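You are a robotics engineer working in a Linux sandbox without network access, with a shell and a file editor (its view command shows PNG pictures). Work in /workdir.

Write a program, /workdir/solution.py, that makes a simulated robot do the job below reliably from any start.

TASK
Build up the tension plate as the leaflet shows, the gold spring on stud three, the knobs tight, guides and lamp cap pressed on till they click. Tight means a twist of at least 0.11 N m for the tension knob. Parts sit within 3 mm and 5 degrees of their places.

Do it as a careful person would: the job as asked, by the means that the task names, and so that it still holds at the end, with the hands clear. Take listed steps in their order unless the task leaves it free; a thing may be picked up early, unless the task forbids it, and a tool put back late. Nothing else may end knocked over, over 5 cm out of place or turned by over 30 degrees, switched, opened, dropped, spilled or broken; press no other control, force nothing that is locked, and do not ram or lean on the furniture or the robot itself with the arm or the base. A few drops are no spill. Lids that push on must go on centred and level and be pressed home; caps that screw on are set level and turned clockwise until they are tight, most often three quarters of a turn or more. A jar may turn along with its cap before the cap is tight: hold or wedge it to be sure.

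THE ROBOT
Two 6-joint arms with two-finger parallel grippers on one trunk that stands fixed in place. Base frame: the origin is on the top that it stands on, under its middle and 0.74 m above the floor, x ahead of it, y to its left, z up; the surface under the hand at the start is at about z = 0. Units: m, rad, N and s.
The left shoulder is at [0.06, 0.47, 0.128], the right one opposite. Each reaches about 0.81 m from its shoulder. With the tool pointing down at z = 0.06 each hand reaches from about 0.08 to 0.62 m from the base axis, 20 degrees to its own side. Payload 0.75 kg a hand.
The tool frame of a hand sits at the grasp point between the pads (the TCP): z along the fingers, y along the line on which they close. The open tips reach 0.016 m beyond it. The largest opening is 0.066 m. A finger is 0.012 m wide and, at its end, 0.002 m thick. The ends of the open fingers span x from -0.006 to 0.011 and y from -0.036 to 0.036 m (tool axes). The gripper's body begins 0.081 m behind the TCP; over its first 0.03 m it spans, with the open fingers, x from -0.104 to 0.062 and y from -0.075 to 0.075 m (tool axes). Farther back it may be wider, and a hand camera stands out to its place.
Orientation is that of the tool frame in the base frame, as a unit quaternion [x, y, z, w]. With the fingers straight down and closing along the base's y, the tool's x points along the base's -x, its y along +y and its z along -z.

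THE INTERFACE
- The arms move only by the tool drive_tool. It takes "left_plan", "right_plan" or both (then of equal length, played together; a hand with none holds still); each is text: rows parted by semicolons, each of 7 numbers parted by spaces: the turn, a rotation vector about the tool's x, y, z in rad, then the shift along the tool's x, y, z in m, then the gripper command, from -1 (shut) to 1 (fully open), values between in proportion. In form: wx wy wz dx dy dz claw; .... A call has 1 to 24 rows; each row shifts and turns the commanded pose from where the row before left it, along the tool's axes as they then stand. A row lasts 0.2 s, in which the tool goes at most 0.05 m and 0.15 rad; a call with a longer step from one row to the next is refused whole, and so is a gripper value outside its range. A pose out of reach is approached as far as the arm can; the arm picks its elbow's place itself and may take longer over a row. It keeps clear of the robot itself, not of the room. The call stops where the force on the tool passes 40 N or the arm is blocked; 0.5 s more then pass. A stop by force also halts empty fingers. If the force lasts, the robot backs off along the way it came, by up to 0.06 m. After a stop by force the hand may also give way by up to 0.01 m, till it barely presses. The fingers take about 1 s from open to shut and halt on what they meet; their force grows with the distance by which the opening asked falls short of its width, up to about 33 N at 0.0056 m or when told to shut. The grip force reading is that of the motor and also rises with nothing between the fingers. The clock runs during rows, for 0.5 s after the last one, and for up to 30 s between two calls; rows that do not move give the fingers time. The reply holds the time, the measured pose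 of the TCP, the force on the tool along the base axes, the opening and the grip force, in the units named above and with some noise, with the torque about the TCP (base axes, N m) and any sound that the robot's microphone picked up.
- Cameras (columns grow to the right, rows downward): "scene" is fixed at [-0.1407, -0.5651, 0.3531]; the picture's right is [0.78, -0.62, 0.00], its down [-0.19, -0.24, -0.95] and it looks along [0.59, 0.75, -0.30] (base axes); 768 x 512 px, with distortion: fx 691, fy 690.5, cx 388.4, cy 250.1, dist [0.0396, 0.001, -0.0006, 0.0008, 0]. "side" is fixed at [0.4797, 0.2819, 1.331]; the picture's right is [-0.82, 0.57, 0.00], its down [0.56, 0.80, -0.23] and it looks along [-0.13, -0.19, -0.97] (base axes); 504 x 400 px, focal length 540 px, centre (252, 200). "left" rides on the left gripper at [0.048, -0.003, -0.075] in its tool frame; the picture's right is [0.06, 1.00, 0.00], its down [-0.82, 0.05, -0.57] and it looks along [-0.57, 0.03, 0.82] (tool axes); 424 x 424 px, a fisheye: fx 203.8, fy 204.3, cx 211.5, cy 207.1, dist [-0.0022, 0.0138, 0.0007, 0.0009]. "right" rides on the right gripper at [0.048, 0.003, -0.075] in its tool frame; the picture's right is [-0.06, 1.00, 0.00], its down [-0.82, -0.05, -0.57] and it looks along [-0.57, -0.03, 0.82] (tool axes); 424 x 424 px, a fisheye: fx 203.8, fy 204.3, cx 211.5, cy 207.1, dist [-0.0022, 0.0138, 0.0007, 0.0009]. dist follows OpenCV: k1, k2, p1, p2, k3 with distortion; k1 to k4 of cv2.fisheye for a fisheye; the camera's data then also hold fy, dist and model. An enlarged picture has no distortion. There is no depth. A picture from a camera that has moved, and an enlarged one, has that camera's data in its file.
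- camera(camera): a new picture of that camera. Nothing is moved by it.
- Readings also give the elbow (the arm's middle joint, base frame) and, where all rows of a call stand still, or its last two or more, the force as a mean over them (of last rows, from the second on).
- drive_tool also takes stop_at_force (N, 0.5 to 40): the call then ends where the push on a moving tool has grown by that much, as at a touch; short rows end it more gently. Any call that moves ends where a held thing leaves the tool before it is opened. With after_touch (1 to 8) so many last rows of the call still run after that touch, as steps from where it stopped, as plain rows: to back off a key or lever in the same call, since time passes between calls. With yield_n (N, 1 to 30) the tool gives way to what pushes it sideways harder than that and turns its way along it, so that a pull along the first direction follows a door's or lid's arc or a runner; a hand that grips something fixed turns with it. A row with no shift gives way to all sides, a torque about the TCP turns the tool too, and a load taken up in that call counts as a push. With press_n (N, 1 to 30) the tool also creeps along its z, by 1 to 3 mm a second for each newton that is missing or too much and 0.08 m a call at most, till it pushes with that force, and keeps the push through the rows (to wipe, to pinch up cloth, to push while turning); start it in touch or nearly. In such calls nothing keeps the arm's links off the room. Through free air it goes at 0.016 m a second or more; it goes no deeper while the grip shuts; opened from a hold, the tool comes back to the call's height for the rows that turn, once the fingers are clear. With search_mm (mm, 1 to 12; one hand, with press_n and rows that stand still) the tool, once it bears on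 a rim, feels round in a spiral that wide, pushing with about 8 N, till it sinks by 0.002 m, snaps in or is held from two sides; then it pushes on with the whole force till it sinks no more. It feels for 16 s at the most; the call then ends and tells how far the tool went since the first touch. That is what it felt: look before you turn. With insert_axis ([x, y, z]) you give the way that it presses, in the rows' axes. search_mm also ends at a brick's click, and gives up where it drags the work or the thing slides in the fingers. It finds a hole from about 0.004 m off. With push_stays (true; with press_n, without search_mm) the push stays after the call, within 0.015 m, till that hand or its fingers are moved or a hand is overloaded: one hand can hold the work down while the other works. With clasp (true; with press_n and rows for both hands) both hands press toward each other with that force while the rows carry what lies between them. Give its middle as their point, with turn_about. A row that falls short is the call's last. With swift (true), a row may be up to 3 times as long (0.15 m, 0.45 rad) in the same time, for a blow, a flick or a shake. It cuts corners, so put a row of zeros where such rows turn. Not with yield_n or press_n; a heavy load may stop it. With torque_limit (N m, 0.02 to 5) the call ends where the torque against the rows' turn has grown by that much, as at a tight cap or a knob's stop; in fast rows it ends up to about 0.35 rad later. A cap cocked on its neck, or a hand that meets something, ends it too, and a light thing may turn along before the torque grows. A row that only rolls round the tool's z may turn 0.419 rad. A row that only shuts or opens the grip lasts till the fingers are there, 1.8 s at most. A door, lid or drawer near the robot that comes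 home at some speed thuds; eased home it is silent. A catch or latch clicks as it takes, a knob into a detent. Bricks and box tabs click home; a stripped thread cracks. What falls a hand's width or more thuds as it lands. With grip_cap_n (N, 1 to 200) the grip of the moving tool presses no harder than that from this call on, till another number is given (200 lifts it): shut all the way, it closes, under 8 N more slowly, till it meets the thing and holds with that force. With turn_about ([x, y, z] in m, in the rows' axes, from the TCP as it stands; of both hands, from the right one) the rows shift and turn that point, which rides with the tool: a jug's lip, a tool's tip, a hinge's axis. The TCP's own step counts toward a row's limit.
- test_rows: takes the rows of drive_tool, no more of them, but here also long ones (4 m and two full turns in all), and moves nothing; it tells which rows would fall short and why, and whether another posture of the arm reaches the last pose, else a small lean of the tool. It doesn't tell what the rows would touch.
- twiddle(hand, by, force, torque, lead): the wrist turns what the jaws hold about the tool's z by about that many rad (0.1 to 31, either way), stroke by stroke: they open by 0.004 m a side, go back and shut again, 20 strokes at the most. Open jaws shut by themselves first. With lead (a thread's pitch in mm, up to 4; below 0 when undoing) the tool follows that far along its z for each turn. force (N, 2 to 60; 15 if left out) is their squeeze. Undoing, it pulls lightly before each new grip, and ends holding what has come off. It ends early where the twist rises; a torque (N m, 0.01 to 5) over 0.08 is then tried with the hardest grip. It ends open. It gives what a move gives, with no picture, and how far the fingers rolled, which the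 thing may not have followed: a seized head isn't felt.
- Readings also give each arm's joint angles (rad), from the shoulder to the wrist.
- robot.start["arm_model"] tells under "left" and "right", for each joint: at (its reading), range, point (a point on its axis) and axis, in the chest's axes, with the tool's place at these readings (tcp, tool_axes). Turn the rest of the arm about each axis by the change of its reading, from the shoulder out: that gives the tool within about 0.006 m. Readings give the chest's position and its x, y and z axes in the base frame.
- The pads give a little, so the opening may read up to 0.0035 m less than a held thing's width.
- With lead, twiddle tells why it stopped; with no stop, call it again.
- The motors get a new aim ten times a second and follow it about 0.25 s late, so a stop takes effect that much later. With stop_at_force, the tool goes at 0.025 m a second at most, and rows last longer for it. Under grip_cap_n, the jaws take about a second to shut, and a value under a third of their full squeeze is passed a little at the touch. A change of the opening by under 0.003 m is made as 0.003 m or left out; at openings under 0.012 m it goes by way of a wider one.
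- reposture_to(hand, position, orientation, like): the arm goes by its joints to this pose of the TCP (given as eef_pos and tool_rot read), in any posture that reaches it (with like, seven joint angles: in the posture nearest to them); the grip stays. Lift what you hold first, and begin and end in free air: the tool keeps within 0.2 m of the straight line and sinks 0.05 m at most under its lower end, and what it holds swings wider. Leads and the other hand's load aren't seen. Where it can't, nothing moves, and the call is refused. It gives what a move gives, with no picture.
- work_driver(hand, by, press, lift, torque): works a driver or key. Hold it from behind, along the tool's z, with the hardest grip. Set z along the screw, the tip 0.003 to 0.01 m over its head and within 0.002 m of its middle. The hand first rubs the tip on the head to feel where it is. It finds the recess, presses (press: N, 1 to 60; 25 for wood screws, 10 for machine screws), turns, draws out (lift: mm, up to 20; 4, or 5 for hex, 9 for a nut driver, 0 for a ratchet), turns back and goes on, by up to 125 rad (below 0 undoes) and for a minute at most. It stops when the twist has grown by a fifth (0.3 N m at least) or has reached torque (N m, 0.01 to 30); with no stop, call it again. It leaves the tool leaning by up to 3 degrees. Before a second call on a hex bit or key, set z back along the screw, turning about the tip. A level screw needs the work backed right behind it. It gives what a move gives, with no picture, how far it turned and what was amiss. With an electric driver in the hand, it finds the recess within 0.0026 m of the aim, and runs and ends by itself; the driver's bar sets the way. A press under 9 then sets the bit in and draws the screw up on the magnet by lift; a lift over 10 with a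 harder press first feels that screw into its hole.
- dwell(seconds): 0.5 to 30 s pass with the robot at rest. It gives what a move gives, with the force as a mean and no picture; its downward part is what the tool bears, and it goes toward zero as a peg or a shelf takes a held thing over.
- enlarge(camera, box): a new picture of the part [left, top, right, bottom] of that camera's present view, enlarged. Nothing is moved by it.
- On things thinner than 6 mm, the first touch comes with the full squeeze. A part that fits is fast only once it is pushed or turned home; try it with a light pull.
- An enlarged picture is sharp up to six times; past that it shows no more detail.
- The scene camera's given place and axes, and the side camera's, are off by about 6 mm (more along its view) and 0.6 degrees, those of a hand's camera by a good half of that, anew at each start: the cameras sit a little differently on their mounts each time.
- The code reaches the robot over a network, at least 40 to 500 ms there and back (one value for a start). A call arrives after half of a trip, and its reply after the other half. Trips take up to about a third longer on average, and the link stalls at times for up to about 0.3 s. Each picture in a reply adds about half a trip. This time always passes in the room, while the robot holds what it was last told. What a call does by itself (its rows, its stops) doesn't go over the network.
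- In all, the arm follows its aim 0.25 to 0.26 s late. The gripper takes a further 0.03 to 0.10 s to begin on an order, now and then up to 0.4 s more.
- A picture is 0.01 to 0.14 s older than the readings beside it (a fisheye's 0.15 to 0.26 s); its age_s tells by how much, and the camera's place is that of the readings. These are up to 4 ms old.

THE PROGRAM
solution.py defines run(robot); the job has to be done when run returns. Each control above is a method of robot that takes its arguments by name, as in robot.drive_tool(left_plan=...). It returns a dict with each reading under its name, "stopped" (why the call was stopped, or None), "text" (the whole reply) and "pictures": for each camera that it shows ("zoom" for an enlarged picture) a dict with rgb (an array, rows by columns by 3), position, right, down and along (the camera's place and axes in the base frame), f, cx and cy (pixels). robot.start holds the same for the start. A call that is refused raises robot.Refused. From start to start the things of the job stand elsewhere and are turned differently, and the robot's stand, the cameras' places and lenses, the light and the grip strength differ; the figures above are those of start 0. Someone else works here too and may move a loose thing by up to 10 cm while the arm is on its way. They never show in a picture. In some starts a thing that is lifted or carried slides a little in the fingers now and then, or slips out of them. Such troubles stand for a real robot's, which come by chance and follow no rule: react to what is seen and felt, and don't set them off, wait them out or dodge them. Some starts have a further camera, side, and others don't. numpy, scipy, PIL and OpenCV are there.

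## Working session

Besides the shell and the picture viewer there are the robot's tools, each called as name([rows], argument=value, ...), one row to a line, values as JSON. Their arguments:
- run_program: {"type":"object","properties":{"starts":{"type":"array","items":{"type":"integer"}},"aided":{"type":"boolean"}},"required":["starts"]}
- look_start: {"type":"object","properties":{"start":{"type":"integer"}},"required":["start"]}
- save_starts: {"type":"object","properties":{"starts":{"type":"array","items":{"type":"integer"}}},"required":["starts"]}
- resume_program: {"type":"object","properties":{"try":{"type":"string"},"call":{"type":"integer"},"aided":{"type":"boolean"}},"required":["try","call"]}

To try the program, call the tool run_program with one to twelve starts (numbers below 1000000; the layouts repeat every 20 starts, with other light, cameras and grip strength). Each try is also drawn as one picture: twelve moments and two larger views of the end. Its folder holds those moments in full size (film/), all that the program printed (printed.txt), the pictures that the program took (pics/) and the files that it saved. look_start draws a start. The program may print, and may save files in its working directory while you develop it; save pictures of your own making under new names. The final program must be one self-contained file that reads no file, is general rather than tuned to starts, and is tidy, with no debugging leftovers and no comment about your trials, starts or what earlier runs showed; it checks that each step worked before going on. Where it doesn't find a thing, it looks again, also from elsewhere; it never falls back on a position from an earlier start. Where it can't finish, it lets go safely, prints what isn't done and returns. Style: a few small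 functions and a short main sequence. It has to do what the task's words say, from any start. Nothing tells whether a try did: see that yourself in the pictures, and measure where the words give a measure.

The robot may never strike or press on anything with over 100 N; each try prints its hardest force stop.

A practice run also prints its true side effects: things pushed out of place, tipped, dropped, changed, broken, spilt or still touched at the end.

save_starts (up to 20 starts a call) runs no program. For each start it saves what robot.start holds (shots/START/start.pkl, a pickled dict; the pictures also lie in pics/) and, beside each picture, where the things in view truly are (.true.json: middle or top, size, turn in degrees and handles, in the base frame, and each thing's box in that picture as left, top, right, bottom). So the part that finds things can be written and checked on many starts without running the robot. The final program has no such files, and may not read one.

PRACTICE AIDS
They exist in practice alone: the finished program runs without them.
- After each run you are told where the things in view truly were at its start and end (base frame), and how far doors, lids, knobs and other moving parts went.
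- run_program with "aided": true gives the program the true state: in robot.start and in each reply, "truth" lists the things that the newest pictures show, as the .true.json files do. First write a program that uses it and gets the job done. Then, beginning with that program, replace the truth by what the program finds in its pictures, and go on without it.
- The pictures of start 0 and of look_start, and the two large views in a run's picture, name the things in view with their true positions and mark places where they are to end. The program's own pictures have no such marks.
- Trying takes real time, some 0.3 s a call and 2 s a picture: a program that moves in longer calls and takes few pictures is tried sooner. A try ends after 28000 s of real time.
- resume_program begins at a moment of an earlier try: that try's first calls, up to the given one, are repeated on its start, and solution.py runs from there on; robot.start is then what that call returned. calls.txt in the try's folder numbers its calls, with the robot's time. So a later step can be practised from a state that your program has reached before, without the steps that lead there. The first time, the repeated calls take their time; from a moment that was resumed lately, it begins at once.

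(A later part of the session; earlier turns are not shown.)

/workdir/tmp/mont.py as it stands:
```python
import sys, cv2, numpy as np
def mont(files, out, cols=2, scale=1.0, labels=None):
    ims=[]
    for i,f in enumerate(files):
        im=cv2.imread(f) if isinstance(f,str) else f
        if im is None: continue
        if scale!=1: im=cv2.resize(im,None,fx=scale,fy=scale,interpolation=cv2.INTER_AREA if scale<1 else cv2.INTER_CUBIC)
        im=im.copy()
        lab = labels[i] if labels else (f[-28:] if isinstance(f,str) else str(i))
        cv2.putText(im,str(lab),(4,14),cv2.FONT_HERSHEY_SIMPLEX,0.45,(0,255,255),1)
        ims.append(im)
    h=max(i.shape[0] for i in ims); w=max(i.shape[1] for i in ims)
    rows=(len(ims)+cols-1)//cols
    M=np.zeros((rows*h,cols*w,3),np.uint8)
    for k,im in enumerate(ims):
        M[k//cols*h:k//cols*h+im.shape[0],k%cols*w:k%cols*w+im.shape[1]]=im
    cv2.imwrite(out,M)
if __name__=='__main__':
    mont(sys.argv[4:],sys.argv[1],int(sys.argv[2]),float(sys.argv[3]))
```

View /workdir/runs/022_start19/film.png

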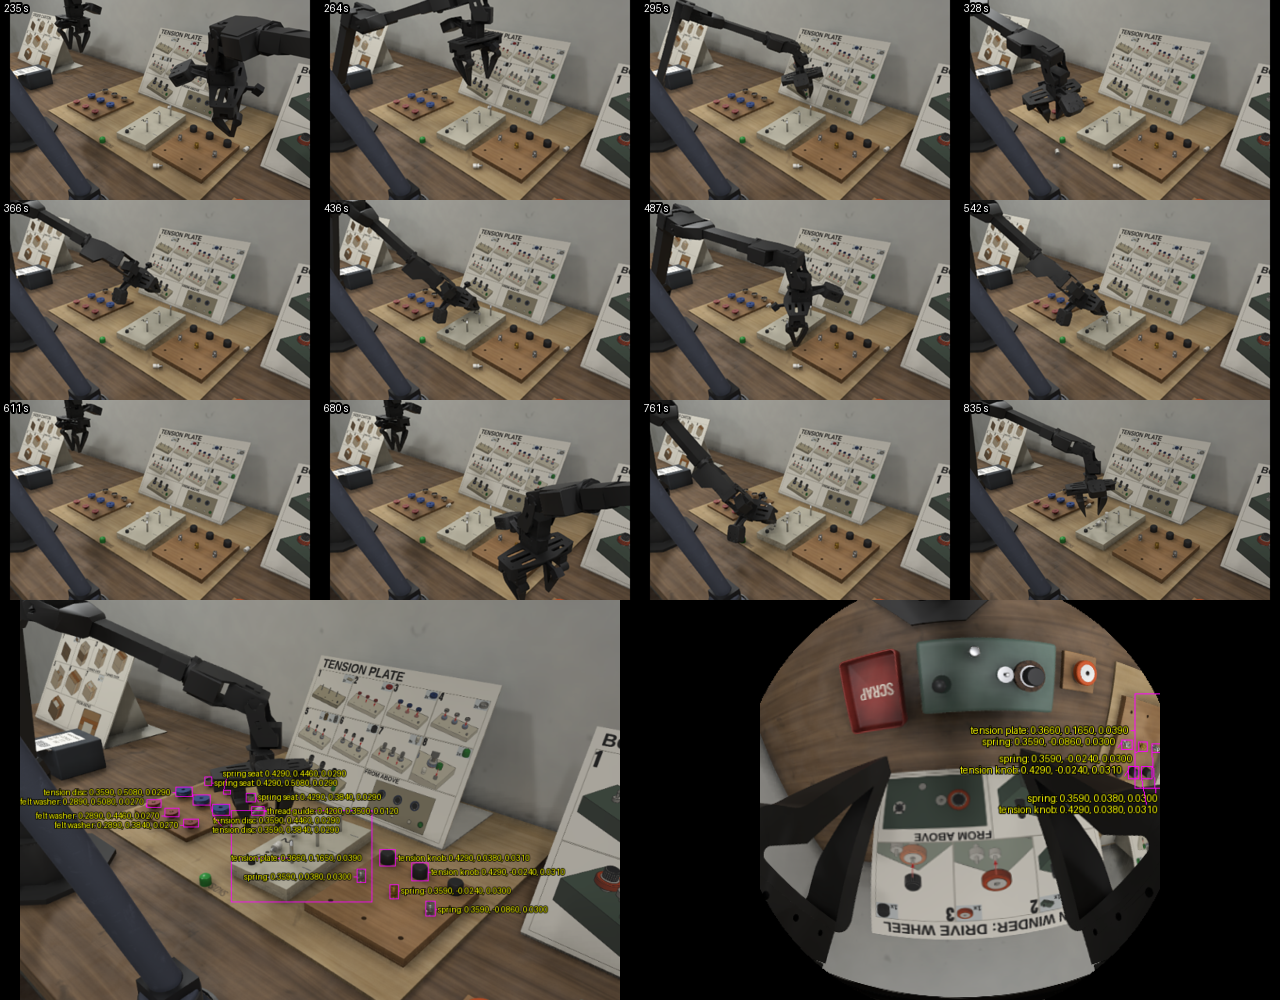

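```bash
cd /workdir/runs/022_start19; python3 - <<'E'
import sys; sys.path+=['/workdir/tmp']
import cv2, numpy as np
from mont import mont
a=[cv2.imread(f'film/{f}.png') for f in ('05_436s','10_761s')]; print(a[0].shape)
h,w=a[0].shape[:2]
a=[cv2.resize(x[int(.2*h):int(.8*h),int(.12*w):int(.62*w)],(636,424),interpolation=cv2.INTER_CUBIC) for x in a]
b=[cv2.resize(cv2.imread(f'pics/{f}.png'),(318,318),interpolation=cv2.INTER_AREA) for f in ('163_zoom','170_left','171_zoom','201_zoom','242_zoom','248_zoom','263_zoom','281_zoom')]
cv2.imwrite('/workdir/tmp/a.png',np.vstack([np.hstack(a),np.hstack(b[:4]),np.hstack(b[4:])]))
E
```

```text
(400, 640, 3)
```

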